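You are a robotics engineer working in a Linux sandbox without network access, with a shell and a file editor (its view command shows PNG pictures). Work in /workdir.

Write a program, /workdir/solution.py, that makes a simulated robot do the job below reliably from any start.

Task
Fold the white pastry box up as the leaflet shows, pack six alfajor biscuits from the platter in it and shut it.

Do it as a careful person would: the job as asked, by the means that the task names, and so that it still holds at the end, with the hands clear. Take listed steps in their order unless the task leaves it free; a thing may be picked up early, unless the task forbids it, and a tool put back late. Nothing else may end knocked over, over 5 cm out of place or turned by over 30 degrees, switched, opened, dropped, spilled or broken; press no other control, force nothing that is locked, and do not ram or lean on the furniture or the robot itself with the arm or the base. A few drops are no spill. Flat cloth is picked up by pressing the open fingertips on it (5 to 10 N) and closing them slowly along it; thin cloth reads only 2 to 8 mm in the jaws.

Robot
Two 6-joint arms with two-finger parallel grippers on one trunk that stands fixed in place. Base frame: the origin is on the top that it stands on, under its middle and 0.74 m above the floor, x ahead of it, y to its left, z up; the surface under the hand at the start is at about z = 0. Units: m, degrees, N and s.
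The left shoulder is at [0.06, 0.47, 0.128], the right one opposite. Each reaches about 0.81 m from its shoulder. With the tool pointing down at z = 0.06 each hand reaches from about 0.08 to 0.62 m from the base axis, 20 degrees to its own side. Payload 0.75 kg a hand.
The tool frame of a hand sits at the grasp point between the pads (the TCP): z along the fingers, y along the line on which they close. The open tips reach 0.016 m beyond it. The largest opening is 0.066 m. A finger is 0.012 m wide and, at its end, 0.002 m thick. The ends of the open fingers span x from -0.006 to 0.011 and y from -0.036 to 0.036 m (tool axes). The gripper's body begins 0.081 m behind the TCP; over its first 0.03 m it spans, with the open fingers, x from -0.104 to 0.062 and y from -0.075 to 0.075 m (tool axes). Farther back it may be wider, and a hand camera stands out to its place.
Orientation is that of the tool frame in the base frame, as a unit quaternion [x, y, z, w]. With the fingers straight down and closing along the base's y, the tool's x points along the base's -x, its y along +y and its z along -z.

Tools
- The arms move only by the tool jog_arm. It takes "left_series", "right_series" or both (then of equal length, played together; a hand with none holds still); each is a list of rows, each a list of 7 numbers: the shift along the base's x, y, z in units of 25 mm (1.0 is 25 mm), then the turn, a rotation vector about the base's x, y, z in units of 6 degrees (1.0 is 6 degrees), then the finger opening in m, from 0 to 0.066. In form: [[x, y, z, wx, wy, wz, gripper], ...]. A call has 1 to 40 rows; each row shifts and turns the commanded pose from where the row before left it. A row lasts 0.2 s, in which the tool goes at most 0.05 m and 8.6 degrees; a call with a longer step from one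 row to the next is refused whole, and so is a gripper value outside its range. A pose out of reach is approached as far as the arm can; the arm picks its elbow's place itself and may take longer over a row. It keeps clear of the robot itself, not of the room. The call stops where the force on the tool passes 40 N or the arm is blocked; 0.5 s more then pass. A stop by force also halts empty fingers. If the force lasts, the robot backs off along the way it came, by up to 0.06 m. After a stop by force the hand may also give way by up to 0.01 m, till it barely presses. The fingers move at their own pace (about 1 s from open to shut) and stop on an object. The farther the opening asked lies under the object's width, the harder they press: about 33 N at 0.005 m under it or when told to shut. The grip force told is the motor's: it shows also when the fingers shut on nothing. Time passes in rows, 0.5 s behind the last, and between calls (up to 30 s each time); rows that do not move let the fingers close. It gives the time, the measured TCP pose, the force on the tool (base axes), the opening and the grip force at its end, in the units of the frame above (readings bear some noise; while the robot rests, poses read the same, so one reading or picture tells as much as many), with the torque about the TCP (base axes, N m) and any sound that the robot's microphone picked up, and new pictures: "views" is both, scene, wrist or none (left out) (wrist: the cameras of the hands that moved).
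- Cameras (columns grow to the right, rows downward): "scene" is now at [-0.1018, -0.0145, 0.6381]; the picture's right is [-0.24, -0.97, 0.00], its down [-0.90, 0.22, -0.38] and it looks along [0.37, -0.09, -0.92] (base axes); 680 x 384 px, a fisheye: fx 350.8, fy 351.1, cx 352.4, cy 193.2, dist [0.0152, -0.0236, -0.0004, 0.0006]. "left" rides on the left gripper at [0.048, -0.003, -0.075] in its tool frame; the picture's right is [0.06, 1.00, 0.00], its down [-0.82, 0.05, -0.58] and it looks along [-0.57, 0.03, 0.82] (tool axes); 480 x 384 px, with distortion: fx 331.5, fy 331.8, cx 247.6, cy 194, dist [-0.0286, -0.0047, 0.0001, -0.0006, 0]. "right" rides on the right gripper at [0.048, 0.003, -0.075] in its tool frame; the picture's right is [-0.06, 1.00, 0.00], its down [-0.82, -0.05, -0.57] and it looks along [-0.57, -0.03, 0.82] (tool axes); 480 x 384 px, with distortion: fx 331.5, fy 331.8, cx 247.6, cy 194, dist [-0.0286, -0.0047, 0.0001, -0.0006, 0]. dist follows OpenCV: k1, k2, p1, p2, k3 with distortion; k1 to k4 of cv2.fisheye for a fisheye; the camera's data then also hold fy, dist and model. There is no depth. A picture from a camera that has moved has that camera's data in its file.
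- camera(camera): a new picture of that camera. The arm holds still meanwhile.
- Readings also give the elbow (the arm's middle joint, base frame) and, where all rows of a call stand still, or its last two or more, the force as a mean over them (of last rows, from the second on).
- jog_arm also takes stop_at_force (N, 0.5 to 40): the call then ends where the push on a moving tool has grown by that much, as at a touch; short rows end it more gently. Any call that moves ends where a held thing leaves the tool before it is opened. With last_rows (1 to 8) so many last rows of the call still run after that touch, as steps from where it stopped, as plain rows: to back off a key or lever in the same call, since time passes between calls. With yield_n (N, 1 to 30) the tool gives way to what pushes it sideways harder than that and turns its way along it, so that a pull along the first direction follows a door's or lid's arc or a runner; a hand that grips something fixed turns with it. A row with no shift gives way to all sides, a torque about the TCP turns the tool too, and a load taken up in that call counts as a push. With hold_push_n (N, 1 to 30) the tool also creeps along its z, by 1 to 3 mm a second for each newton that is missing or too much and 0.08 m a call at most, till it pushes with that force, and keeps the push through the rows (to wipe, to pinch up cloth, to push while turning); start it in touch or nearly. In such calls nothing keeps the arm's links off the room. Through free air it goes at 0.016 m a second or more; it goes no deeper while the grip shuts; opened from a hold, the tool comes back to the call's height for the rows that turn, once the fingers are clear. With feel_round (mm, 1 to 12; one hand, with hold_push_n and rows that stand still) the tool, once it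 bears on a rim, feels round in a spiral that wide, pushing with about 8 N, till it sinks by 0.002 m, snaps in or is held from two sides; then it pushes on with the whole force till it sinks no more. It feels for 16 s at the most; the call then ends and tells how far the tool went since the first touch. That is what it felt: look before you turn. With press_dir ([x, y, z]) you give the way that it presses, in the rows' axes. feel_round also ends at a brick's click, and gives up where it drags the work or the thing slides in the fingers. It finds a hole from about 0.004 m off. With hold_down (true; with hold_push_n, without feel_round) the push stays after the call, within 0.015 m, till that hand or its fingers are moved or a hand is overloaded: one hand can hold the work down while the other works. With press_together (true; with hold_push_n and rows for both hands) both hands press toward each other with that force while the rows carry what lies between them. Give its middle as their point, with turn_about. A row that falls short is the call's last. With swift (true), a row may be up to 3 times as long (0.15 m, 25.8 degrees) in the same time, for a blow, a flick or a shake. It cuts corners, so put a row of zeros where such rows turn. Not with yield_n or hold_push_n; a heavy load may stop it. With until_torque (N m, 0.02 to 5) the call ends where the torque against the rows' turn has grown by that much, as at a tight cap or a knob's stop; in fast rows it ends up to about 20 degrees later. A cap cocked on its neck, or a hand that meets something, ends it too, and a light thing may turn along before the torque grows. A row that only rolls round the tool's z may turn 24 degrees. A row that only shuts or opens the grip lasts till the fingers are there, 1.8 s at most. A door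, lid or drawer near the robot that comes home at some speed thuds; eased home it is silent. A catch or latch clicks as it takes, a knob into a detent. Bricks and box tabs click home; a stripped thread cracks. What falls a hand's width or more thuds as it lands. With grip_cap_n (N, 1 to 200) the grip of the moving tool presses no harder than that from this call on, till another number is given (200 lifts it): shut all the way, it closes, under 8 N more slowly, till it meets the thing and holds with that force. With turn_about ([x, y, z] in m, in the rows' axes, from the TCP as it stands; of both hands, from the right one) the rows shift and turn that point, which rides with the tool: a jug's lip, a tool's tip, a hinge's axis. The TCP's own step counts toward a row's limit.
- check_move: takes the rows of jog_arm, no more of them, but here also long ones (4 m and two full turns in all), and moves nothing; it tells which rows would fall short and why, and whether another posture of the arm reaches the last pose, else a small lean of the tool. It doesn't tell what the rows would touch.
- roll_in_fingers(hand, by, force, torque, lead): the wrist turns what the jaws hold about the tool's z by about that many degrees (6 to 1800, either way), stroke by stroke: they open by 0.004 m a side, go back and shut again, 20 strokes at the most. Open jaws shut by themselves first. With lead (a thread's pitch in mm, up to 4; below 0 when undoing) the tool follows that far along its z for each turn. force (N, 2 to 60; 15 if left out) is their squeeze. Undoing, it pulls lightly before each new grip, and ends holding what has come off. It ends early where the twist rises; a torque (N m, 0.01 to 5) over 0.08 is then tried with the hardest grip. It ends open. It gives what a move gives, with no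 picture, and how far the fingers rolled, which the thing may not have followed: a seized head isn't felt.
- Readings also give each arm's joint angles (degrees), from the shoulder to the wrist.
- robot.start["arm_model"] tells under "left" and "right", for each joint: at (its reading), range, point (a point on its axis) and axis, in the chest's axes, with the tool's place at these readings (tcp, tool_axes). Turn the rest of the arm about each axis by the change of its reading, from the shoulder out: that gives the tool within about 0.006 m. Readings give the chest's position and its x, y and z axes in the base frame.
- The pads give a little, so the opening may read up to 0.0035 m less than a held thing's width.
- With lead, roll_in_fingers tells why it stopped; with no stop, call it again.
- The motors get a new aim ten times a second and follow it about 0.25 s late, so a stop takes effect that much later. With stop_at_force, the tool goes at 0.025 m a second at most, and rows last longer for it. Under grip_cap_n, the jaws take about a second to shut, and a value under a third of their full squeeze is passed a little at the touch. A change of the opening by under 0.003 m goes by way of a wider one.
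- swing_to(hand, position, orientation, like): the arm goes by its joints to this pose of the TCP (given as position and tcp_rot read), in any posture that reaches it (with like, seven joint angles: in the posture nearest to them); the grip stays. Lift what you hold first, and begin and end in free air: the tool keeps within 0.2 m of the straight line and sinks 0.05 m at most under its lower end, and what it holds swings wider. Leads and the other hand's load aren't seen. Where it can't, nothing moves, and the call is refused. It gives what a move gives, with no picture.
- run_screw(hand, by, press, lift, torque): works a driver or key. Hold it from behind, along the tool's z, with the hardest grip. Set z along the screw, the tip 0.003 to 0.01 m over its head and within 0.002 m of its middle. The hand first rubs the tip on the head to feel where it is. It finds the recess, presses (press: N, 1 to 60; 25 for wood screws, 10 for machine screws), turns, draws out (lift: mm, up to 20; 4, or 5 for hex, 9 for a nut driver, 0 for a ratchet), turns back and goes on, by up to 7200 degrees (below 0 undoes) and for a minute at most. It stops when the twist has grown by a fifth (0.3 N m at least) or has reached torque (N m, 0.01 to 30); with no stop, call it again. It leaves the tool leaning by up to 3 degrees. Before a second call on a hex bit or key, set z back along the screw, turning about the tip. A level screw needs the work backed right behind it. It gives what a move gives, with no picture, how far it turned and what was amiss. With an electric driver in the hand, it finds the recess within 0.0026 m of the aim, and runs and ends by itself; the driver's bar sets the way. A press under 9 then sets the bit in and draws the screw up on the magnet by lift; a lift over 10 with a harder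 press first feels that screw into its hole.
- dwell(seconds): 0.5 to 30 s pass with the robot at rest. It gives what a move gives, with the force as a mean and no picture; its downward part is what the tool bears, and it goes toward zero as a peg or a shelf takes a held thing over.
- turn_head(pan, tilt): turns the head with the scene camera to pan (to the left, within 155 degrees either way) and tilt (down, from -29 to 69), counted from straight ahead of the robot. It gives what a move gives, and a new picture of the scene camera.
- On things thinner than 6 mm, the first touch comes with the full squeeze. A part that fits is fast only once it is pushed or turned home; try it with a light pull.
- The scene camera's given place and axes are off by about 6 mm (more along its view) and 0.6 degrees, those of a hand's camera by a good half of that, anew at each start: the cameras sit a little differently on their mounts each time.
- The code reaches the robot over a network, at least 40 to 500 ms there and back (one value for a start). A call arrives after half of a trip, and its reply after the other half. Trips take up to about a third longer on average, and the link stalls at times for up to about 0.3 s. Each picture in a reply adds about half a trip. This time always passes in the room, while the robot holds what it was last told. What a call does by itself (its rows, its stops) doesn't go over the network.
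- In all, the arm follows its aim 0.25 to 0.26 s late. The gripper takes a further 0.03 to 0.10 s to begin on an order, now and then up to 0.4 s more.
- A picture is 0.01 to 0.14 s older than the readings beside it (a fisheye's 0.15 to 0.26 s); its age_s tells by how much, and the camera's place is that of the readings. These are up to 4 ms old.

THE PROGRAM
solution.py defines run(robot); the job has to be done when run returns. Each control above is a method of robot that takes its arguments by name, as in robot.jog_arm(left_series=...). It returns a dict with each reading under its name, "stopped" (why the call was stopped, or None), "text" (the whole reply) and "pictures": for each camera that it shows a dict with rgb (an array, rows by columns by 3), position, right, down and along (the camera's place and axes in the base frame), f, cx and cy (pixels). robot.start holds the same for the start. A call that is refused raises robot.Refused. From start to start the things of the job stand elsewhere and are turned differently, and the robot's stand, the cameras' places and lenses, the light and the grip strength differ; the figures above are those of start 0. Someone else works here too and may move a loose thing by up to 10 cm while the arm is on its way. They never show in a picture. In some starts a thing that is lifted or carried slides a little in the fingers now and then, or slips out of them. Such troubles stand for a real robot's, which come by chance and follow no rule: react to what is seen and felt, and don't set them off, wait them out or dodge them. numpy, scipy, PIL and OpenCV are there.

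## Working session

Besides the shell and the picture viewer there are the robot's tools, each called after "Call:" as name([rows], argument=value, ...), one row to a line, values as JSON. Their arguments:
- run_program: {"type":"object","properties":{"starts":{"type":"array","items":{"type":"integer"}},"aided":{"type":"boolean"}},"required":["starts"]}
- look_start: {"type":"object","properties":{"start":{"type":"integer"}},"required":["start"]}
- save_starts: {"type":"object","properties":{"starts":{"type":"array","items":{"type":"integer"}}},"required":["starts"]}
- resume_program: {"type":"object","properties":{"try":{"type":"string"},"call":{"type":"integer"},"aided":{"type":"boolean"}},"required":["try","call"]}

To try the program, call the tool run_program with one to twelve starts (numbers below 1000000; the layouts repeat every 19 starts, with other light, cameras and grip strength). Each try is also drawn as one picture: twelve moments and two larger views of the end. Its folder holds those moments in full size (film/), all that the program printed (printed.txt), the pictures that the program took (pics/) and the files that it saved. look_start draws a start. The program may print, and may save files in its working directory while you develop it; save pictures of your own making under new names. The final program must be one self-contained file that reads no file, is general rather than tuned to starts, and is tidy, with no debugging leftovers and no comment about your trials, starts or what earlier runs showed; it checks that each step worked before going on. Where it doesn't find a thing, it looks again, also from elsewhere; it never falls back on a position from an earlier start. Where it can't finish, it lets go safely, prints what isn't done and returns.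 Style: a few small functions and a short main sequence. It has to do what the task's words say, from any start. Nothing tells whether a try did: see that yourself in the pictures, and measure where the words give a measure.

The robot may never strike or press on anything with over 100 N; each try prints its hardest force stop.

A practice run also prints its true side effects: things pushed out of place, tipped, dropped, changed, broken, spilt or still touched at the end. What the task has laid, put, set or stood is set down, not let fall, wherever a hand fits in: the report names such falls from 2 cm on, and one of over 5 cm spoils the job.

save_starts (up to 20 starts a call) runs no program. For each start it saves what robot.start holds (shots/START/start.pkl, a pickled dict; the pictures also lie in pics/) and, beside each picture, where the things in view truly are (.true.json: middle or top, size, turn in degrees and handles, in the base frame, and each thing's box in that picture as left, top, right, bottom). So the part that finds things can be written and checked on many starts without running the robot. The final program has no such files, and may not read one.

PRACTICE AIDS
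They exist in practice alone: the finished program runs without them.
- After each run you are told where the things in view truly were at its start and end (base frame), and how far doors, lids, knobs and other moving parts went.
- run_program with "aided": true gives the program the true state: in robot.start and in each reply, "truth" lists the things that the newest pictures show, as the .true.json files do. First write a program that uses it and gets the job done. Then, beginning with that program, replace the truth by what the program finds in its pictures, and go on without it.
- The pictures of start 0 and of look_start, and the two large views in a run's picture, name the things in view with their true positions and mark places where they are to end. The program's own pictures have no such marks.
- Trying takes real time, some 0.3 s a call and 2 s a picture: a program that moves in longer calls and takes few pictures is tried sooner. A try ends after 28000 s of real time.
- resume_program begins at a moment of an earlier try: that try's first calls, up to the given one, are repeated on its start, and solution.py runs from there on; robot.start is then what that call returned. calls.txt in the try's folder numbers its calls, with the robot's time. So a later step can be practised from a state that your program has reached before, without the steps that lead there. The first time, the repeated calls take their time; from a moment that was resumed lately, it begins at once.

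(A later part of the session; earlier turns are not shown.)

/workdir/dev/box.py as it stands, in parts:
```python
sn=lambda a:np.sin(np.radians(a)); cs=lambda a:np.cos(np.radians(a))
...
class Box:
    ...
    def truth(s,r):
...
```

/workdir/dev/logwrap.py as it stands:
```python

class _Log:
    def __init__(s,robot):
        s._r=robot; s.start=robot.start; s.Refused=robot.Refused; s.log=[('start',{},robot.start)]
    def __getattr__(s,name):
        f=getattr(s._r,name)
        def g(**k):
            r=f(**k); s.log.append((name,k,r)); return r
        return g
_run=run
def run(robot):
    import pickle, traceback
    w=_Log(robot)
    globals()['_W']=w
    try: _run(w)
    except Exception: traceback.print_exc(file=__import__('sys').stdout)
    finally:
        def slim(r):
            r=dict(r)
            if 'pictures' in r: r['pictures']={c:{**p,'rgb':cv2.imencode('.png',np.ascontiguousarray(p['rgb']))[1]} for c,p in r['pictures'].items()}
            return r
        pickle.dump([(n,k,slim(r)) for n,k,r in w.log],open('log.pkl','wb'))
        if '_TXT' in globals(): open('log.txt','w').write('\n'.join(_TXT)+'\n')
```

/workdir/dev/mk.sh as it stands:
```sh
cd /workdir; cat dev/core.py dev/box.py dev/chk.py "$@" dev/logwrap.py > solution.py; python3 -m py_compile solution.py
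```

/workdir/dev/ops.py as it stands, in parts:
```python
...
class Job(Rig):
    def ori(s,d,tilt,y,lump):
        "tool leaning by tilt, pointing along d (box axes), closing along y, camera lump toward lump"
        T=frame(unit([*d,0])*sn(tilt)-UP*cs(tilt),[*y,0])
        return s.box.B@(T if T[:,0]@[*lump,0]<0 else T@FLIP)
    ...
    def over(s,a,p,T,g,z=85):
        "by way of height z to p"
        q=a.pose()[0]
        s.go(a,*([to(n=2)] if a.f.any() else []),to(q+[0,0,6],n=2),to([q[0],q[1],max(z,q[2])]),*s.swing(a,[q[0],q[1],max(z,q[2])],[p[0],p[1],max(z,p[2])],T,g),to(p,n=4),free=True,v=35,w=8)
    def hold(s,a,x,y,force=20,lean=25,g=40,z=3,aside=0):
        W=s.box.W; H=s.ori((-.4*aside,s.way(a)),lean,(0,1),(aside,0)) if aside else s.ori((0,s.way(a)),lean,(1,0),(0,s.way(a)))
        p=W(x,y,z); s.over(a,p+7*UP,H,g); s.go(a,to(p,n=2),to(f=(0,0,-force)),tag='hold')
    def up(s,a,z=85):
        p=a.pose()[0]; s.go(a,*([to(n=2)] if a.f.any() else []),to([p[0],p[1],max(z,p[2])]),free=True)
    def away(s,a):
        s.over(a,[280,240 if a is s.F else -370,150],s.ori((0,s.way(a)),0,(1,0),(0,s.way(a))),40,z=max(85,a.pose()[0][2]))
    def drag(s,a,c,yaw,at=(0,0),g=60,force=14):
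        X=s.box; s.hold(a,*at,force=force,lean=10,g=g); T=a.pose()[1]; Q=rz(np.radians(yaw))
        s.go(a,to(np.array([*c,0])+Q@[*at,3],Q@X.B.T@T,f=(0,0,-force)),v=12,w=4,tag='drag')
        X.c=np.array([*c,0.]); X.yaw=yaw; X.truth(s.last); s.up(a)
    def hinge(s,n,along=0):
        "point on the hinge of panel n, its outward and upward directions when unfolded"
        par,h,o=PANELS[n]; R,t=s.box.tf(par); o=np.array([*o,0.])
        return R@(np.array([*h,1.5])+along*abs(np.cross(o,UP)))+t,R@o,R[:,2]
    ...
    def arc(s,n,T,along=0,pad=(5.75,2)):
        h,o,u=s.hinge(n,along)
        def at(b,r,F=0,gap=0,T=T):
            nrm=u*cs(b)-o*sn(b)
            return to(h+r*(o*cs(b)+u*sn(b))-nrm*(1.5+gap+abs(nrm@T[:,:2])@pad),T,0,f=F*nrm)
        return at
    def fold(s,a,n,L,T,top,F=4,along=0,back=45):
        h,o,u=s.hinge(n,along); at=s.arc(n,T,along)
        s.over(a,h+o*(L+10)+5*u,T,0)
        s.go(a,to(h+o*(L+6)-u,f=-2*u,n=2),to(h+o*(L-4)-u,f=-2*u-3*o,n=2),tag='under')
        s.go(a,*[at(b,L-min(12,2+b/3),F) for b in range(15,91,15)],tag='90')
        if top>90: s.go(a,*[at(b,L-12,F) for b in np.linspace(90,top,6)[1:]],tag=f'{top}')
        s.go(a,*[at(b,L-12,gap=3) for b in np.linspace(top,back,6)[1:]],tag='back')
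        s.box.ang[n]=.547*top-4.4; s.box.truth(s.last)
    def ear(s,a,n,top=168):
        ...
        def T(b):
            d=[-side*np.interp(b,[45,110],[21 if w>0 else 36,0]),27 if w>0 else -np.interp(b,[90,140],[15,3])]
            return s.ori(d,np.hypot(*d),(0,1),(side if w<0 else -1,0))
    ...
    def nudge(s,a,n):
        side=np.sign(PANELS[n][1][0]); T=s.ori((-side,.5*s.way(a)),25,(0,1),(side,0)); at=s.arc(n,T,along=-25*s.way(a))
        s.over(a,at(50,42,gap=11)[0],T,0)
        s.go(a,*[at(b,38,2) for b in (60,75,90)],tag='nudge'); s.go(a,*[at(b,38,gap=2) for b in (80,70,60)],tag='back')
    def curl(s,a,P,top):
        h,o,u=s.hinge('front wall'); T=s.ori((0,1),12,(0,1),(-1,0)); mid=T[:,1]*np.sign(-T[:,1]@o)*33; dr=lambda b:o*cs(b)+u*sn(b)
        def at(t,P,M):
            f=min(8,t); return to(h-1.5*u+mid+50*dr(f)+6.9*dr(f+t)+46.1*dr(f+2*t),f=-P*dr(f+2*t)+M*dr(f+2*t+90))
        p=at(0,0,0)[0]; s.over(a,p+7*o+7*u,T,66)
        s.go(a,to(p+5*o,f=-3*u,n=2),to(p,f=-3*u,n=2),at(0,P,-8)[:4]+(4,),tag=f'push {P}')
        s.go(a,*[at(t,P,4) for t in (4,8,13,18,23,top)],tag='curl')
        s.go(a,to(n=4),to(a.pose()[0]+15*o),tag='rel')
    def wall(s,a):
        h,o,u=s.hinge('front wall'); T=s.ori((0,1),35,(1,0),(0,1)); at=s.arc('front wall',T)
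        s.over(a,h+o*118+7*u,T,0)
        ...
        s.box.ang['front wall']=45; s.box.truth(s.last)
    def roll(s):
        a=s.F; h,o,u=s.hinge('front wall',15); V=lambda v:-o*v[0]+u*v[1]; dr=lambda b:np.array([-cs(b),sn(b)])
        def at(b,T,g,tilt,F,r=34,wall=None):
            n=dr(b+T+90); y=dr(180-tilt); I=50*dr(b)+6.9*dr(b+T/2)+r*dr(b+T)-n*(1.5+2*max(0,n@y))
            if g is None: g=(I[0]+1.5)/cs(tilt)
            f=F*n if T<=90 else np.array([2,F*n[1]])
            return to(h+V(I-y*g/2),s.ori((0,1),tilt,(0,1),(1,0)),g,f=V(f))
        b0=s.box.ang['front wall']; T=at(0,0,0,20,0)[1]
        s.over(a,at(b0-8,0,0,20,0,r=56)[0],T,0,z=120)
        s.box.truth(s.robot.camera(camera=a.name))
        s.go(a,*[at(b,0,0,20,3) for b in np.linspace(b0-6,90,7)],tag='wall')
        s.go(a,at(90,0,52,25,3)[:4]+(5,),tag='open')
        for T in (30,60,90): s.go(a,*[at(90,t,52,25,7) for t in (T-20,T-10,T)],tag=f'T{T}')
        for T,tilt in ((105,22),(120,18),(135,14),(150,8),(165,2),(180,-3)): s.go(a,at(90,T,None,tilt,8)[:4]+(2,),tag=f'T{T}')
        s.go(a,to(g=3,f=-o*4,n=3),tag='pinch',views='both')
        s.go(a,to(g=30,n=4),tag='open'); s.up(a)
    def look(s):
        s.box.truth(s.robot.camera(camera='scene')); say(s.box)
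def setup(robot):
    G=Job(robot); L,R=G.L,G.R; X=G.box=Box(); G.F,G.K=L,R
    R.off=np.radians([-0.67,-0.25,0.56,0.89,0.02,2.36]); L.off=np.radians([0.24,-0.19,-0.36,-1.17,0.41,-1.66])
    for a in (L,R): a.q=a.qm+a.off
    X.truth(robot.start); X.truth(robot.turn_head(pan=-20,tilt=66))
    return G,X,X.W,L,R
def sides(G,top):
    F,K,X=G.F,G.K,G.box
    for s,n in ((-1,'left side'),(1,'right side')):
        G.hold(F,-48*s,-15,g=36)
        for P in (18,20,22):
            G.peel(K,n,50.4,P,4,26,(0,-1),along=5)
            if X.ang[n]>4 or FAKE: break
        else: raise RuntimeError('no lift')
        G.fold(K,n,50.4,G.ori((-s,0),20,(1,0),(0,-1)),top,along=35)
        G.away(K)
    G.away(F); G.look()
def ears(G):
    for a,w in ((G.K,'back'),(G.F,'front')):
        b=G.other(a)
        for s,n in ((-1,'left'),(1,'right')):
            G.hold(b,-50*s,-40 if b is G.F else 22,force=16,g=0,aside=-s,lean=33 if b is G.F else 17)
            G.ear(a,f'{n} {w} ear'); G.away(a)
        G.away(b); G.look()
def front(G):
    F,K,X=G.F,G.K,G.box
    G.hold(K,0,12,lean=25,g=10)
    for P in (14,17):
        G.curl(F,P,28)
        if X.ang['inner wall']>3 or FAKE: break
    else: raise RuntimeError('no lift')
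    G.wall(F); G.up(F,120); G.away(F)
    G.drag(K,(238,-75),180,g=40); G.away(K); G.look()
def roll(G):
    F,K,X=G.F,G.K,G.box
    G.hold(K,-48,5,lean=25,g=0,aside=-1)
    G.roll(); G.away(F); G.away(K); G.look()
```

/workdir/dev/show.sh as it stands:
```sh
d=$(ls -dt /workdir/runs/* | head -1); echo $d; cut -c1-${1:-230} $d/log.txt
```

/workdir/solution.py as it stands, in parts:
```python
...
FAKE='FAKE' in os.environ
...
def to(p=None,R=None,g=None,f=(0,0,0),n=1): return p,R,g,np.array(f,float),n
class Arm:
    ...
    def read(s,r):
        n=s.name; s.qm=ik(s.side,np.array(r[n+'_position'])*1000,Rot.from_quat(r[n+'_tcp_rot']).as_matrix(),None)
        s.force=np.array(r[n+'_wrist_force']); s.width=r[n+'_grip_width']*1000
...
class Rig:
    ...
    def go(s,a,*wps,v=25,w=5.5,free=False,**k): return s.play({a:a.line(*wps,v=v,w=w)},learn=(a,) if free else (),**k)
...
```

```bash
cd /workdir; ls view pics runs start0 start0/pics runs/022_start12 runs/022_start12/film; bash dev/show.sh 130 | grep -v '|  *$' | tail -30
```

```text
pics:

runs:
002_start1
003_start18
004_start18
005_start12
006_start12
007_start1
007_start12
008_start12
009_start12
010_start12
011_start12
012_start12
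013_start12
014_start12
015_start12
016_start12
017_start12
018_start12
019_start12
020_start12
021_start12
022_start12

runs/022_start12:
calls.txt
film
film.png
log.pkl
log.txt
pics
printed.txt
solution.py

runs/022_start12/film:
00_0s.png
01_22s.png
02_43s.png
03_69s.png
04_87s.png
05_111s.png
06_144s.png
07_178s.png
08_209s.png
09_237s.png
10_283s.png
11_324s.png

start0:
pics

start0/pics:
000_left.json
000_left.png
000_right.json
000_right.png
000_scene.json
000_scene.png

view:
a.png
s18.png
sheet0.png
sheet12.png
sheet18.png
sheet6.png
/workdir/runs/022_start12
4 t234  r [ 271 -111   10] e [-1.1 -1.7  0.5] F [0 2 4] g 30.1  | WT=1
6 t237 drag r [225 -95   3] e [ 5.3 -3.3  1.4] F [6 4 3] g 29.5  | B 239 -99 178
7 t240  r [225 -95  85] e [ 0.3  1.1 -1.2] F [ 0  0 -5] g 30.1  | B 237 -98 178
12 t258 nudge r [ 140 -120   40] e [-1.1  1.9  0.4] F [-1  1 -6] g 0.0  | RS=87
13 t259 back r [ 120 -119   30] e [ 0.8 -0.1 -0.4] F [0 2 5] g 0.0  | RS=70
19 t284 nudge r [ 332 -126   39] e [-0.2 -0.2 -1.5] F [11  8 -2] g 0.0  | LS=89
20 t286 back r [ 352 -127   30] e [ 0.5 -0.5 -0.6] F [-8 -6  0] g 0.0  | LS=70
   B 237 -98 178.0 WT=0.8 LS=70.2 LFE=89 LBE=82.7 RS=70.1 RFE=87 RBE=12.7
24 t302  r [ 236 -110   10] e [-1.2  0.9 -0.5] F [1 0 5] g 9.9  | B 237 -97 178
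28 t314 curl l [241  12  59] e [ -2.1   2.5 -10.8] F [-4 18  2] g 66.0  | FW=11 WT=26 IW=17
29 t316 rel l [241  27  59] e [ 0.  -1.1 -1.6] F [  5 -13   0] g 66.0  | FW=2 WT=9 IW=4
31 t324 under l [245  72   4] e [0. 0. 0.] F [1 0 0] g 0.3 stopped in row 4 (left hand): the force on the tool passed its limit at
```

View /workdir/start0/pics/000_scene.png

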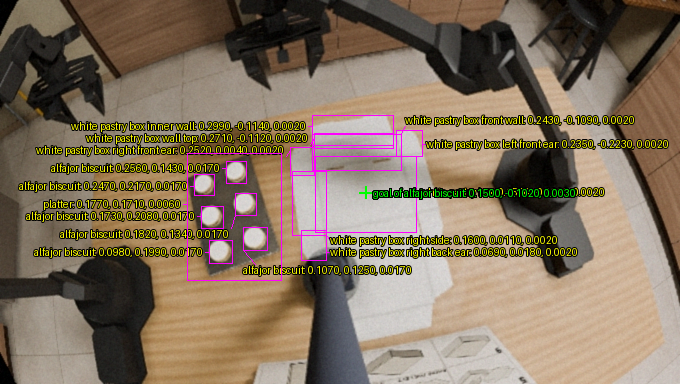

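View /workdir/runs/022_start12/film.png

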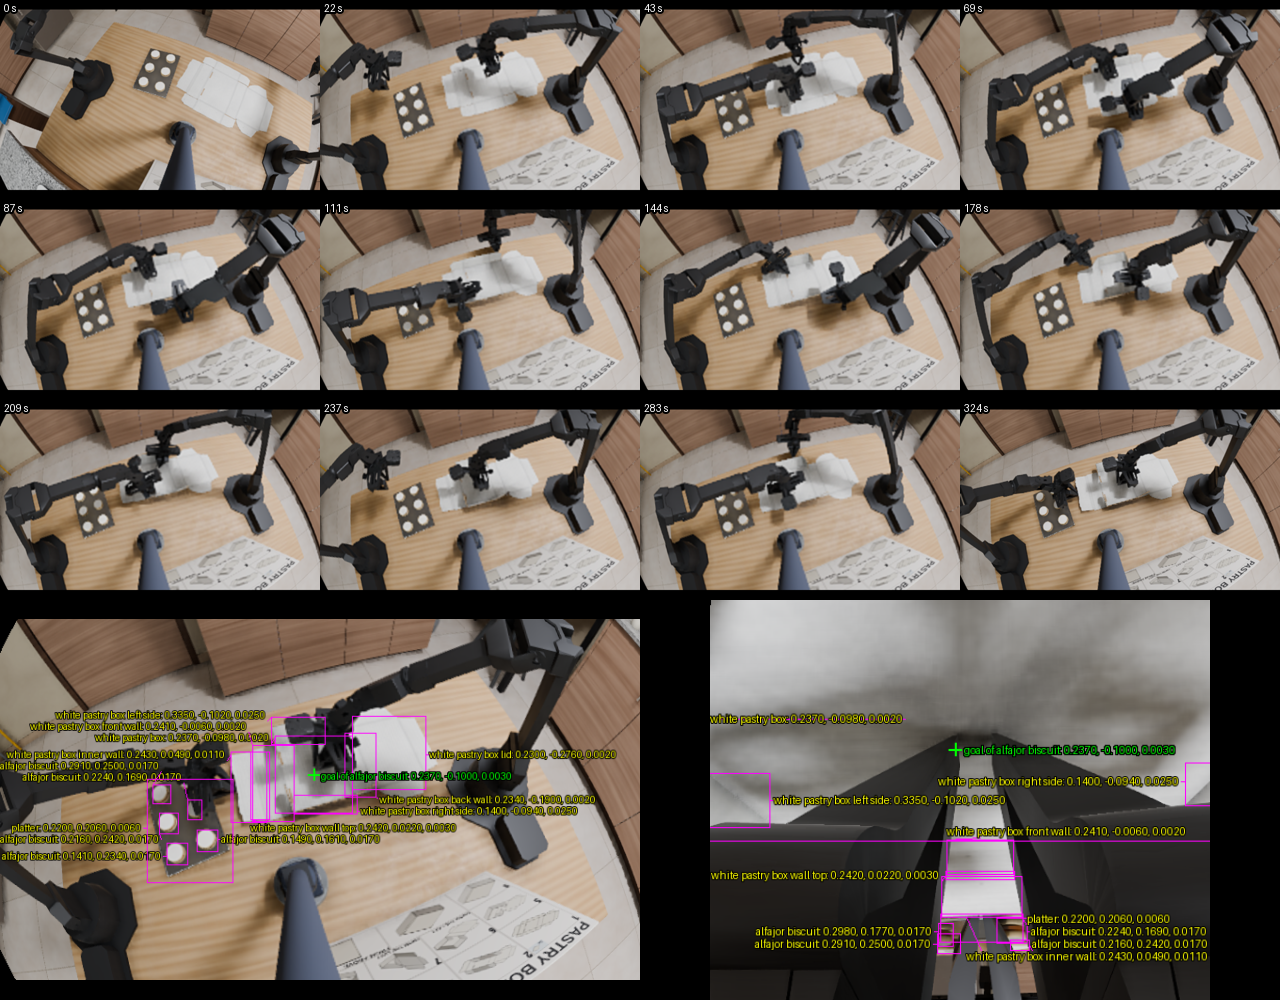

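```bash
cd /workdir; cat runs/022_start12/calls.txt | cut -c1-150 | tail -40; tail -5 runs/022_start12/log.txt | cut -c1-600; cat runs/022_start12/printed.txt | tail -8 | cut -c1-500
```

```text
61 196.6 s jog_arm
62 198.3 s jog_arm
63 204.7 s jog_arm
64 206.6 s jog_arm
65 209.1 s jog_arm
66 211.1 s jog_arm
67 216.4 s jog_arm
68 222.4 s jog_arm
69 222.8 s camera
70 224.4 s turn_head
71 227.1 s jog_arm
72 229.6 s jog_arm
73 233.8 s jog_arm
74 235.5 s jog_arm
75 237.4 s jog_arm
76 239.5 s jog_arm
77 243.7 s jog_arm
78 249.1 s jog_arm
79 250.8 s jog_arm
80 256.0 s jog_arm
81 257.5 s jog_arm
82 259.0 s jog_arm
83 264.5 s jog_arm
84 270.7 s jog_arm
85 275.9 s jog_arm
86 277.6 s jog_arm
87 282.8 s jog_arm
88 284.3 s jog_arm
89 285.9 s jog_arm
90 291.3 s jog_arm
91 297.3 s jog_arm
92 297.7 s camera
93 302.1 s jog_arm
94 304.0 s jog_arm
95 309.2 s jog_arm
96 311.7 s jog_arm
97 314.1 s jog_arm
98 316.0 s jog_arm
99 321.9 s jog_arm
100 323.9 s jog_arm
27 t312 push 14 l [242  40   7] e [-0.3 -0.7  1.2] F [-3 19 13] g 66.0  | 
28 t314 curl l [241  12  59] e [ -2.1   2.5 -10.8] F [-4 18  2] g 66.0  | FW=11 WT=26 IW=17
29 t316 rel l [241  27  59] e [ 0.  -1.1 -1.6] F [  5 -13   0] g 66.0  | FW=2 WT=9 IW=4
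30 t322  l [243  87   8] e [ 0.6 -0.5 -0.7] F [ 2 -2  4] g 0.0  | 
31 t324 under l [245  72   4] e [0. 0. 0.] F [1 0 0] g 0.3 stopped in row 4 (left hand): the force on the tool passed its limit at 40 N (the readings are from after the stop); the commanded pose is now the measured one | B 237 -98 178 FW=1 WT=11 IW=6
    ~~~~^^^^^^^^^^^^^^^^^^^^^^^^^^^^^^^^^^^^^^^^^^^^^^^^^^^^^^^^^^^^^
  File "solution.py", line 92, in go
    def go(s,a,*wps,v=25,w=5.5,free=False,**k): return s.play({a:a.line(*wps,v=v,w=w)},learn=(a,) if free else (),**k)
                                                       ~~~~~~^^^^^^^^^^^^^^^^^^^^^^^^^^^^^^^^^^^^^^^^^^^^^^^^^^^^^^^^^
  File "solution.py", line 90, in play
    if bad: raise RuntimeError(bad)
            ^^^^^^^^^^^^^^^^^^^^^^^
RuntimeError: stopped in row 4 (left hand): the force on the tool passed its limit at 40 N (the readings are from after the stop); the commanded pose is now the measured one
```

```bash
cd /workdir; python3 - <<'E'
import re
s=open('dev/ops.py').read()
a=s.index("    def curl(");b=s.index("    def roll(")
s=s[:a]+'''    def curl(s,a,P,top):
        h,o,u=s.hinge('front wall'); T=s.ori((0,1),12,(0,1),(-1,0)); y=T[:,1]*np.sign(-T[:,1]@o); dr=lambda b:o*cs(b)+u*sn(b)
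        def at(f,w,i,P,M,r=46.1,g=66): return to(h-1.5*u+y*g/2+50*dr(f)+6.9*dr(f+w)+r*dr(f+w+i),g=g,f=-P*dr(f+w+i)+M*dr(f+w+i+90))
        p=at(0,0,0,0,0)[0]; s.over(a,p+7*o+7*u,T,66)
        s.go(a,to(p+5*o,f=-3*u,n=2),to(p,f=-3*u,n=2),at(0,0,0,P,-8)[:4]+(4,),tag=f'push {P}')
        s.go(a,*[at(min(8,t),t,t,P,4) for t in (4,8,13,18,23,top)],tag='curl')
        s.go(a,*[at(f,30,25,0,3,r=34,g=g) for f,g in ((15,66),(25,60),(35,52),(45,44),(55,36),(65,30))],tag='wall')
        s.go(a,*[at(f,f/2,f/2.5,0,0,r=r,g=30) for f,r in ((55,34),(45,34),(35,38),(25,50),(25,70))],tag='rel')
        s.box.ang.update({'front wall':30,'wall top':15,'inner wall':10}); s.box.truth(s.last)
'''+s[b:]
a=s.index("    for P in (14,17):");b=s.index("    G.drag(K,(238,-75)")
s=s[:a]+"    G.curl(F,14,28); G.up(F,120); G.away(F)\n"+s[b:]
open('dev/ops.py','w').write(s)
E
cat > dev/e8.py <<'E'
def run(robot):
    G,X,W,F,K=setup(robot)
    X.ang.update({'left side':70,'right side':70,'left front ear':89,'left back ear':83,'right front ear':87,'right back ear':13})
    if FAKE: X.c=np.array([237,-98,0.]); X.yaw=178
    G.away(F); G.away(K)
    front(G); roll(G)
E
bash dev/mk.sh dev/ops.py dev/e8.py; python3 dev/fake.py
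```

```text
   !! hands 2@6/7   << 9 t27 wall l [239 -43  85] e [ 0.3 -4.  
   !! hands 9@0/6   << 10 t29 rel l [242  52  80] e [ 2.3  0.1 
   !! hands 18@1/2   << 33 t72 T180 l [223 -12  18] e [ 0.7 -3.4
   !! hands 18@0/3   << 34 t74 pinch l [223 -12  18] e [-0.2 -7.
   !! hands 18@0/4   << 35 t75 open l [223 -12  18] e [ 2.5  3.2
   B 238 -75 180.0 FW=30 WT=15 IW=10 LS=70 LFE=89 LBE=83 RS=70 RFE=87 RBE=13 time 87.09999999999998
```

```bash
cd /workdir; sed -i 's/G.hold(K,0,12,lean=25,g=10)/G.hold(K,0,12,lean=33,g=10)/; s/((15,66),(25,60),(35,52),(45,44),(55,36),(65,30))/((15,66),(25,58),(35,48),(45,38),(55,28))/; s/((55,34),(45,34),(35,38),(25,50),(25,70))/((45,34),(35,38),(25,50),(25,70))/' dev/ops.py; bash dev/mk.sh dev/ops.py dev/e8.py; python3 dev/fake.py
```

```text
   !! hands 18@1/2   << 33 t72 T180 l [223 -12  18] e [ 0.7 -3.4
   !! hands 18@0/3   << 34 t73 pinch l [223 -12  18] e [-0.2 -7.
   !! hands 18@0/4   << 35 t75 open l [223 -12  18] e [ 2.5  3.2
   B 238 -75 180.0 FW=30 WT=15 IW=10 LS=70 LFE=89 LBE=83 RS=70 RFE=87 RBE=13 time 86.89999999999998
```

Call:
resume_program(try="022_start12", call=92, aided=true)

```text
start 12: the program ran to its end; ended at 372 s after 30 calls; force stops 1, the hardest at 40 N; side effects: wj box is still touched; wj box inner is still touched; picture: runs/023_start12/film.png
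truly, at the start (base frame, m): white pastry box middle [0.25, -0.077, 0.002], turned 174.0 degrees; alfajor biscuit middle [0.224, 0.169, 0.017], turned 106.0 degrees; white pastry box inside top [0.25, -0.078, 0.003], turned 174.0 degrees; alfajor biscuit middle [0.141, 0.234, 0.017], turned -104.0 degrees; alfajor biscuit middle [0.149, 0.161, 0.017], turned -154.0 degrees; alfajor biscuit middle [0.298, 0.177, 0.017], turned 6.0 degrees; alfajor biscuit middle [0.291, 0.25, 0.017], turned 56.0 degrees; alfajor biscuit middle [0.216, 0.242, 0.017], turned 156.0 degrees; white pastry box left lid wing middle [0.334, -0.268, 0.002], turned to 0.0 degrees (shut 90.0, open 0.0); white pastry box lid flap middle [0.223, -0.336, 0.002], turned to 0.0 degrees (shut 90.0, open 0.0); white pastry box lid middle [0.232, -0.254, 0.002], turned to -0.0 degrees (shut 90.0, open 0.0); platter middle [0.22, 0.206, 0.006], turned 96.0 degrees; white pastry box left back ear middle [0.354, -0.179, 0.002], turned to 0.0 degrees (shut 90.0, open 0.0); white pastry box back wall middle [0.241, -0.168, 0.002], turned to -0.0 degrees (shut 90.0, open 0.0); white pastry box right lid wing middle [0.129, -0.246, 0.002], turned to 0.0 degrees (shut 90.0, open 0.0); white pastry box left side middle [0.364, -0.089, 0.002], turned to -0.0 degrees (shut 90.0, open 0.0)
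truly, at the end (base frame, m): white pastry box middle [0.24, -0.078, 0.002], turned 179.0 degrees; alfajor biscuit middle [0.224, 0.169, 0.017], turned 106.0 degrees; alfajor biscuit middle [0.141, 0.234, 0.017], turned -104.0 degrees; alfajor biscuit middle [0.149, 0.161, 0.017], turned -154.0 degrees; alfajor biscuit middle [0.298, 0.177, 0.017], turned 6.0 degrees; alfajor biscuit middle [0.291, 0.25, 0.017], turned 56.0 degrees; alfajor biscuit middle [0.216, 0.242, 0.017], turned 156.0 degrees; white pastry box wall top middle [0.241, -0.024, 0.052], turned to 53.9 degrees (shut 90.0, open 0.0); white pastry box inner wall middle [0.241, -0.051, 0.058], turned to 15.3 degrees (shut 90.0, open 0.0); white pastry box left side middle [0.337, -0.079, 0.026], turned to 73.5 degrees (shut 90.0, open 0.0); white pastry box front wall middle [0.241, -0.016, 0.026], turned to 100.0 degrees (shut 90.0, open 0.0); white pastry box left front ear middle [0.318, -0.037, 0.031], turned to 137.5 degrees (shut 90.0, open 0.0); white pastry box left back ear middle [0.309, -0.146, 0.033], turned to 82.7 degrees (shut 90.0, open 0.0); white pastry box right front ear middle [0.163, -0.036, 0.031], turned to 138.4 degrees (shut 90.0, open 0.0); white pastry box back wall middle [0.24, -0.17, 0.002], turned to 0.1 degrees (shut 90.0, open 0.0); white pastry box right side middle [0.144, -0.077, 0.026], turned to 72.7 degrees (shut 90.0, open 0.0)
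truly, parts that move: white pastry box left lid wing turns from 90 (shut) to 0 (open) degrees: 0 at the start, 0 to 0.4 on the way, 0.4 at the end; white pastry box lid flap turns from 90 (shut) to 0 (open) degrees: 0 at the start, 0 to 0 on the way, 0 at the end; white pastry box lid turns from 90 (shut) to 0 (open) degrees: -0 at the start, -0.1 to -0 on the way, -0.1 at the end; white pastry box left back ear turns from 90 (shut) to 0 (open) degrees: 0 at the start, 0 to 82.8 on the way, 82.7 at the end; white pastry box back wall turns from 90 (shut) to 0 (open) degrees: -0 at the start, -0 to 0.2 on the way, 0.1 at the end; white pastry box right lid wing turns from 90 (shut) to 0 (open) degrees: 0 at the start, 0 to 0.3 on the way, 0.3 at the end; white pastry box left side turns from 90 (shut) to 0 (open) degrees: -0 at the start, -0 to 89 on the way, 73.5 at the end; white pastry box right back ear turns from 90 (shut) to 0 (open) degrees: 12.7 at the start, 12.7 to 12.7 on the way, 12.7 at the end
Traceback (most recent call last):
  File "solution.py", line 323, in run
    try: _run(w)
         ~~~~^^^
  File "solution.py", line 308, in run
    front(G); roll(G)
              ~~~~^^^
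  File "solution.py", line 302, in roll
    G.roll(); G.away(F); G.away(K); G.look()
    ~~~~~~^^
  File "solution.py", line 265, in roll
    for T,tilt in ((105,22),(120,18),(135,14),(150,8),(165,2),(180,-3)): s.go(a,at(90,T,None,tilt,8)[:4]+(2,),tag=f'T{T}')
                                                                         ~~~~^^^^^^^^^^^^^^^^^^^^^^^^^^^^^^^^^^^^^^^^^^^^^
  File "solution.py", line 92, in go
    def go(s,a,*wps,v=25,w=5.5,free=False,**k): return s.play({a:a.line(*wps,v=v,w=w)},learn=(a,) if free else (),**k)
                                                       ~~~~~~^^^^^^^^^^^^^^^^^^^^^^^^^^^^^^^^^^^^^^^^^^^^^^^^^^^^^^^^^
  File "solution.py", line 90, in play
    if bad: raise RuntimeError(bad)
            ^^^^^^^^^^^^^^^^^^^^^^^
RuntimeError: stopped in row 2 (left hand): the force on the tool passed its limit at 40 N (the readings are from after the stop); the commanded pose is now the measured one
```

```bash
cd /workdir; bash dev/show.sh 150 | grep -v '|  *$'
```

```text
/workdir/runs/023_start12
4 t309  r [ 236 -110   10] e [-1.6 -1.1  0.2] F [1 1 4] g 9.9  | RFE=86
5 t311 hold r [ 236 -110    3] e [-2.1 -0.2  2.3] F [-4 -2 19] g 9.9  | B 237 -96 178
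6 t316  l [242  48  14] e [-1.   2.2  0.1] F [ 1 -2  4] g 66.0  | WT=1
8 t321 curl l [241  13  59] e [ -3.1   3.1 -10.1] F [-4 17  1] g 66.0  | FW=11 WT=28 IW=14
9 t323 wall l [239 -26  83] e [-1.   1.1 -0.3] F [-6 15 -1] g 28.2  | FW=62 WT=27 IW=10
10 t325 rel l [242  54  80] e [-1.7 -1.   0.6] F [  6 -11  -1] g 30.4  | FW=28 WT=14 IW=3
13 t335  r [237 -96  10] e [-0.5 -0.5  0.6] F [1 1 4] g 40.0  | B 237 -95 178
15 t338 drag r [238 -75   3] e [ 2.5 -4.7  1.3] F [ -5 -16  20] g 40.0  | B 241 -79 179 FW=26
16 t340  r [238 -75  85] e [ 0.7  0.6 -1.8] F [ 0  0 -6] g 40.0  | B 240 -78 179
   B 240 -78 179.2 FW=26.2 WT=13.6 IW=3.1 LS=70.1 LFE=88.6 LBE=82.7 RS=69.8 RFE=86.0 RBE=12.7
23 t360 wall l [226  -8  92] e [-0.5  0.2 -1.6] F [-3 14 -2] g 0.0  | FW=76 WT=22 IW=7
24 t362 open l [226  16  81] e [-1.1 -2.7  0.3] F [  5 -11  -1] g 51.5  | FW=78 WT=21 IW=6 RFE=87
25 t364 T30 l [226  -4  78] e [-1.9 -0.7 -3. ] F [-4 12  1] g 51.5  | FW=90 WT=22 IW=7 LFE=96 RFE=96
26 t366 T60 l [226 -19  65] e [-2.1 -1.5 -3.3] F [-4 11  3] g 51.8  | FW=98 WT=36 IW=13 LFE=115 RFE=115
27 t367 T90 l [226 -26  47] e [-1.8 -1.9  5.9] F [ 0  1 16] g 51.8  | FW=100 WT=48 IW=15 LS=72 LFE=130 RFE=132
28 t368 T105 l [226 -30  40] e [-2.  -2.9 12.7] F [-7 20 18] g 42.8  | WT=51 LS=73 LFE=134 RFE=135
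29 t370 T120 l [226 -28  33] e [-1.9 -5.7 20.7] F [-6 18 20] g 40.0  | WT=53 LS=74 LFE=136 RFE=138
30 t372 T135 l [223 -33  55] e [0. 0. 0.] F [-1  4  4] g 42.8 stopped in row 2 (left hand): the force on the tool passed its limit at 40 N (the readin
```

```bash
cd /workdir; python3 - <<'E'
s=open('dev/ops.py').read()
s=s.replace("""        if top>90: s.go(a,*[at(b,L-12,F) for b in np.linspace(90,top,6)[1:]],tag=f'{top}')
""","""        if top>90: s.go(a,*[at(b,L-12,np.interp(b,[130,150,175],[F,14,press])) for b in np.linspace(90,top,9)[1:]],tag=f'{top}')
""").replace("def fold(s,a,n,L,T,top,F=4,along=0,back=45):","def fold(s,a,n,L,T,top,F=4,along=0,back=70,press=22):")
s=s.replace("[21 if w>0 else 36,0]),27 if w>0 else -np.interp(b,[90,140],[15,3])]","[19 if w>0 else 23,0]),25 if w>0 else -np.interp(b,[90,140],[16,3])]")
s=s.replace("s.over(a,at(50,42,gap=11)[0],T,0)","s.over(a,at(62,42,gap=11)[0],T,0)").replace("for b in (60,75,90)],tag='nudge'); s.go(a,*[at(b,38,gap=2) for b in (80,70,60)]","for b in (70,82,94)],tag='nudge'); s.go(a,*[at(b,38,gap=2) for b in (88,80,70)]")
s=s.replace("def front(G):","""def nudges(G):
    for s,n in ((1,'right'),(-1,'left')):
        G.hold(G.F,-20*s,-15,force=12,g=0,aside=-s,lean=17); G.nudge(G.K,n+' side'); G.away(G.K); G.away(G.F)
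    G.look()
def front(G):""")
open('dev/ops.py','w').write(s)
E
cat > dev/e9.py <<'E'
def run(robot):
    G,X,W,F,K=setup(robot)
    G.away(F); G.away(K)
    for i in range(2): G.drag(K,(238,-140),180,g=40)
    G.away(K); G.look()
    sides(G,176); ears(G); nudges(G); front(G); roll(G)
E
bash dev/mk.sh dev/ops.py dev/e9.py; python3 dev/fake.py
```

```text
Traceback (most recent call last):
  File "/workdir/solution.py", line 327, in run
    try: _run(w)
         ~~~~^^^
  File "/workdir/solution.py", line 312, in run
    sides(G,176); ears(G); nudges(G); front(G); roll(G)
                           ~~~~~~^^^
  File "/workdir/solution.py", line 296, in nudges
    G.hold(G.F,-20*s,-15,force=12,g=0,aside=-s,lean=17); G.nudge(G.K,n+' side'); G.away(G.K); G.away(G.F)
    ~~~~~~^^^^^^^^^^^^^^^^^^^^^^^^^^^^^^^^^^^^^^^^^^^^^
  File "/workdir/solution.py", line 193, in hold
    p=W(x,y,z); s.over(a,p+7*UP,H,g); s.go(a,to(p,n=2),to(f=(0,0,-force)),tag='hold')
                ~~~~~~^^^^^^^^^^^^^^
  File "/workdir/solution.py", line 190, in over
    s.go(a,*([to(n=2)] if a.f.any() else []),to(q+[0,0,6],n=2),to([q[0],q[1],max(z,q[2])]),*s.swing(a,[q[0],q[1],max(z,q[2])],[p[0],p[1],max(z,p[2])],T,g),to(p,n=4),free=True,v=35,w=8)
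                                                                                            ~~~~~~~^^^^^^^^^^^^^^^^^^^^^^^^^^^^^^^^^^^^^^^^^^^^^^^^^^^^^^^
  File "/workdir/solution.py", line 184, in swing
    T0=a.pose()[1]; p0,p1=np.array(p0,float),np.array(p1,float); q0,q1=[ik(a.side,p-R@TIP,R,None) for p,R in ((p0,T0),(p1,T))]
                                                                        ~~^^^^^^^^^^^^^^^^^^^^^^^
  File "/workdir/solution.py", line 28, in ik
    if d>U+300-4: raise ValueError(f'out of reach {p} {d}')
                  ^^^^^^^^^^^^^^^^^^^^^^^^^^^^^^^^^^^^^^^^^
ValueError: out of reach [ 263.7 -120.7   99.8] 604.243388701112
   !! l finger left side 3@14/15   << 27 t64  l [ 286 -125   10] e [ 2.   1.4 
   !! l finger left side 1@3/24   << 40 t96  l [280 240 150] e [-0.3 -0.4 17.
   !! r jump -22@4/5   << 53 t139 right back ear r [ 189 -233   16
   !! hands 15@7/8   << 70 t196 right front ear l [ 167 -123   1
   B 238 -140 180.0 LS=91.872 LFE=87.496 LBE=87.496 RS=91.872 RFE=87.496 RBE=87.496 time 208.29999999999998
```

```bash
cd /workdir; sed -i 's/G.hold(F,-48\*s,-15,g=36)/G.hold(F,-44*s,-15,g=30)/' dev/ops.py; sed -i 's/ nudges(G);//' dev/e9.py; bash dev/mk.sh dev/ops.py dev/e9.py; python3 dev/fake.py
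```

```text
   !! r jump -22@4/5   << 53 t139 right back ear r [ 189 -233   16
   !! hands 15@7/8   << 70 t196 right front ear l [ 167 -123   1
   !! r finger left back ear 4@3/17, r finger right back ear 4@3/17   << 84 t237  r [ 238 -140   10] e [-0.3 -0.1
   !! hands 18@1/2   << 104 t272 T180 l [223 -12  18] e [ 0.8 -3
   !! hands 18@0/3   << 105 t274 pinch l [223 -12  18] e [-0.  -
   !! hands 18@0/4   << 106 t275 open l [223 -12  18] e [ 2.7  2
   B 238 -75 180.0 FW=30 WT=15 IW=10 LS=91.872 LFE=87.496 LBE=87.496 RS=91.872 RFE=87.496 RBE=87.496 time 287.0000000000001
```

Call:
run_program(starts=[12], aided=true)

```text
start 12: the program ran to its end; ended at 62 s after 24 calls; force stops 1, the hardest at 51 N; side effects: wj box is still touched; wj box left side is still touched; picture: runs/024_start12/film.png
truly, at the start (base frame, m): white pastry box middle [0.25, -0.077, 0.002], turned 174.0 degrees; alfajor biscuit middle [0.224, 0.169, 0.017], turned 106.0 degrees; white pastry box inside top [0.25, -0.078, 0.003], turned 174.0 degrees; alfajor biscuit middle [0.141, 0.234, 0.017], turned -104.0 degrees; alfajor biscuit middle [0.149, 0.161, 0.017], turned -154.0 degrees; alfajor biscuit middle [0.298, 0.177, 0.017], turned 6.0 degrees; alfajor biscuit middle [0.291, 0.25, 0.017], turned 56.0 degrees; alfajor biscuit middle [0.216, 0.242, 0.017], turned 156.0 degrees; white pastry box left lid wing middle [0.334, -0.268, 0.002], turned to 0.0 degrees (shut 90.0, open 0.0); white pastry box lid flap middle [0.223, -0.336, 0.002], turned to 0.0 degrees (shut 90.0, open 0.0); white pastry box lid middle [0.232, -0.254, 0.002], turned to -0.0 degrees (shut 90.0, open 0.0); platter middle [0.22, 0.206, 0.006], turned 96.0 degrees; white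 pastry box left back ear middle [0.354, -0.179, 0.002], turned to 0.0 degrees (shut 90.0, open 0.0); white pastry box back wall middle [0.241, -0.168, 0.002], turned to -0.0 degrees (shut 90.0, open 0.0); white pastry box right lid wing middle [0.129, -0.246, 0.002], turned to 0.0 degrees (shut 90.0, open 0.0); white pastry box left side middle [0.364, -0.089, 0.002], turned to -0.0 degrees (shut 90.0, open 0.0)
truly, at the end (base frame, m): white pastry box middle [0.239, -0.138, 0.002], turned 177.0 degrees; alfajor biscuit middle [0.224, 0.169, 0.017], turned 106.0 degrees; white pastry box inside top [0.239, -0.139, 0.003], turned 177.0 degrees; alfajor biscuit middle [0.141, 0.234, 0.017], turned -104.0 degrees; alfajor biscuit middle [0.149, 0.161, 0.017], turned -154.0 degrees; alfajor biscuit middle [0.298, 0.177, 0.017], turned 6.0 degrees; alfajor biscuit middle [0.291, 0.25, 0.017], turned 56.0 degrees; alfajor biscuit middle [0.216, 0.242, 0.017], turned 156.0 degrees; white pastry box left side middle [0.307, -0.142, 0.015], turned to 146.5 degrees (shut 90.0, open 0.0); white pastry box left back ear middle [0.31, -0.229, 0.027], turned to -29.5 degrees (shut 90.0, open 0.0); white pastry box right side middle [0.125, -0.131, 0.002], turned to 0.3 degrees (shut 90.0, open 0.0); white pastry box front wall middle [0.245, -0.046, 0.002], turned to 0.0 degrees (shut 90.0, open 0.0); white pastry box back wall middle [0.234, -0.229, 0.002], turned to 0.1 degrees (shut 90.0, open 0.0); white pastry box right front ear middle [0.131, -0.038, 0.002], turned to 0.2 degrees (shut 90.0, open 0.0); white pastry box wall top middle [0.246, -0.018, 0.002], turned to -0.0 degrees (shut 90.0, open 0.0); white pastry box left front ear middle [0.32, -0.054, 0.027], turned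 to -29.6 degrees (shut 90.0, open 0.0)
truly, parts that move: white pastry box left lid wing turns from 90 (shut) to 0 (open) degrees: 0 at the start, 0 to 0 on the way, 0 at the end; white pastry box lid flap turns from 90 (shut) to 0 (open) degrees: 0 at the start, 0 to 0 on the way, 0 at the end; white pastry box lid turns from 90 (shut) to 0 (open) degrees: -0 at the start, -0 to -0 on the way, -0 at the end; white pastry box left back ear turns from 90 (shut) to 0 (open) degrees: 0 at the start, -30.9 to 0.3 on the way, -29.5 at the end; white pastry box back wall turns from 90 (shut) to 0 (open) degrees: -0 at the start, -0 to 0.1 on the way, 0.1 at the end; white pastry box right lid wing turns from 90 (shut) to 0 (open) degrees: 0 at the start, 0 to 0.1 on the way, 0.1 at the end; white pastry box left side turns from 90 (shut) to 0 (open) degrees: -0 at the start, -0 to 146.8 on the way, 146.5 at the end; white pastry box inner wall turns from 90 (shut) to 0 (open) degrees: -0 at the start, -0 to -0 on the way, -0 at the end
Traceback (most recent call last):
  File "solution.py", line 327, in run
    try: _run(w)
         ~~~~^^^
  File "solution.py", line 312, in run
    sides(G,176); ears(G); front(G); roll(G)
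    ~~~~~^^^^^^^
  File "solution.py", line 284, in sides
    G.fold(K,n,50.4,G.ori((-s,0),20,(1,0),(0,-1)),top,along=35)
    ~~~~~~^^^^^^^^^^^^^^^^^^^^^^^^^^^^^^^^^^^^^^^^^^^^^^^^^^^^^
  File "solution.py", line 225, in fold
    if top>90: s.go(a,*[at(b,L-12,np.interp(b,[130,150,175],[F,14,press])) for b in np.linspace(90,top,9)[1:]],tag=f'{top}')
               ~~~~^^^^^^^^^^^^^^^^^^^^^^^^^^^^^^^^^^^^^^^^^^^^^^^^^^^^^^^^^^^^^^^^^^^^^^^^^^^^^^^^^^^^^^^^^^^^^^^^^^^^^^^^^
  File "solution.py", line 92, in go
    def go(s,a,*wps,v=25,w=5.5,free=False,**k): return s.play({a:a.line(*wps,v=v,w=w)},learn=(a,) if free else (),**k)
                                                       ~~~~~~^^^^^^^^^^^^^^^^^^^^^^^^^^^^^^^^^^^^^^^^^^^^^^^^^^^^^^^^^
  File "solution.py", line 90, in play
    if bad: raise RuntimeError(bad)
            ^^^^^^^^^^^^^^^^^^^^^^^
RuntimeError: stopped in row 8 (right hand): the force on the tool passed its limit at 51 N (the readings are from after the stop); the commanded pose is now the measured one
```

```bash
cd /workdir; bash dev/show.sh 150 | grep -v '|  *$'
```

```text
/workdir/runs/024_start12
6 t20 drag r [ 238 -140    3] e [-0.3  2.9  0.9] F [ 4 11  7] g 40.0  | B 243 -124 176
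7 t22  r [ 238 -140   85] e [ 2.4  0.1 -1.1] F [ 1  1 -6] g 40.0  | B 243 -125 176
10 t28 drag r [ 238 -140    3] e [-0.8  1.6  0.9] F [ 4 11  6] g 40.0  | B 240 -136 177
   B 240 -136 177.4 
15 t41 hold l [ 197 -119    3] e [-1.6 -1.   2.2] F [ 2 -6 23] g 30.1  | B 240 -137 177
18 t49 push 18 r [ 347 -147    7] e [-0.9 -0.   0.1] F [13 -2 10] g 66.0 
19 t51 peel r [ 342 -147   29] e [-0.5 -1.1 -0.9] F [21  7  0] g 66.0  | LS=25
20 t53 rel r [ 357 -148   29] e [ 1.2  1.  -0.6] F [-8 -7 -1] g 66.0 
20 t53 rel l [ 197 -119    3] e [-1.6 -1.1  2.2] F [ 3 -8 23] g 29.5  | LS=7
23 t60 90 r [ 330 -177   40] e [ 1.8 -0.3  3.4] F [11  5  2] g 0.0  | B 239 -137 177 LS=86
24 t62 176 r [ 295 -176   23] e [0. 0. 0.] F [-1 -4  4] g 0.0 stopped in row 8 (right hand): the force on the tool passed its limit at 51 N (the readi
```

```bash
cd /workdir; grep -l -E "(LS|RS)=1[5-7]" runs/*/log.txt runs/*/printed.txt; grep -h -B3 -A4 -E "(LS|RS)=1[5-7]" runs/*/log.txt | cut -c1-200 | head -90
```

```text
runs/016_start12/log.txt
runs/019_start12/log.txt
   !! hands 18@0/1
20 t44 165 r [298 -95  13] e [ 7.1 -1.9 11.6] F [ 8 -1 25] g 0.0  B 246 -78 173.0 LS=143.5 LFE=-15.5 LBE=-15.5
   !! hands 15@0/1
21 t45 175 r [296 -95   7] e [ 6.3 -1.8 14.8] F [ 7 -2 25] g 0.0  B 246 -78 173.2 LS=150.0 LFE=-37.2 LBE=-37.1
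   !! hands 13@0/1
22 t46 185 r [296 -94   0] e [ 3.8 -1.2 15.1] F [ 1 -6 24] g 0.0  B 246 -78 173.2 LS=160.7 LFE=-76.2 LBE=-76.2
   !! r left back ear 9@0/1, hands 13@0/1
23 t47 195 r [296 -94  -6] e [ 2.7 -1.1 21.1] F [ -4 -11  36] g 0.0  B 246 -78 173.2 LS=161.5 LFE=-78.8 LBE=-78.8
   !! hands 16@0/11
24 t51 rel r [ 367 -103   85] e [ 4.5  3.6 40.2] F [-10  -7  -4] g 0.0  B 246 -78 173.3 LS=89.9 LFE=-78.8 LBE=-78.8
25 t55  l [235 124 110] e [  5.1 -20.4  44.9] F [ 6 -9  1] g 39.7  B 246 -78 173.2 LS=89.9 LFE=-39.8 LBE=-39.8
26 t59  l [305 116 110] e [  4.8 -18.3  42.5] F [-7  6 -3] g 39.7 
--
23 t57  r [139 -64   7] e [-7.9 -0.5  2. ] F [-7  0 18] g 66.0  | 
24 t59 push 18 r [139 -64   7] e [-0.2 -1.2  1.8] F [-15   3  16] g 66.0 
24 t59 push 18 l [298 -64   3] e [-2.   0.9  3. ] F [ 12 -10  12] g 40.0  | B 244 -69 173 LS=68
25 t61 peel r [144 -64  29] e [ 0.5 -3.6 -5.7] F [-15   0  -7] g 66.0  | B 248 -69 174 RS=17
26 t63 rel r [129 -62  29] e [ 1.3  0.2 -0.4] F [ 0 -2 -3] g 66.0 
26 t63 rel l [298 -64   3] e [-2.   1.5  3.3] F [-3  3 11] g 39.7  | B 249 -69 174 RS=1
27 t65  r [135 -62  14] e [ 0.7 -0.7  0.2] F [0 2 3] g 66.0  | 
28 t67  r [142 -63   7] e [-6.1  0.1  2.1] F [-6 -2 16] g 66.0  | 
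```

```bash
cd /workdir; cat > dev/e10.py <<'E'
def run(robot):
    G,X,W,F,K=setup(robot)
    s=-1; n='left side'; T=G.ori((-s,0),20,(1,0),(0,-1)); at=G.arc(n,T,35); r=42
    K.g=0
    G.go(K,*[at(b,r,4) for b in (100,110,120,130)],tag='130')
    for b,f in ((135,6),(140,8),(145,10),(150,12),(155,14),(160,14),(165,14),(170,14),(175,14),(175,18),(175,22)):
        G.go(K,at(b,r,f)[:4]+(2,),tag=f'{b} {f}')
        if X.ang[n]>168: break
    G.go(K,*[at(b,r,gap=3) for b in np.linspace(170,70,8)[1:]],tag='back'); G.up(K); G.look()
E
bash dev/mk.sh dev/ops.py dev/e10.py; tail -3 runs/024_start12/calls.txt
```

```text
22 57.3 s jog_arm
23 59.5 s jog_arm
24 62.0 s jog_arm
```

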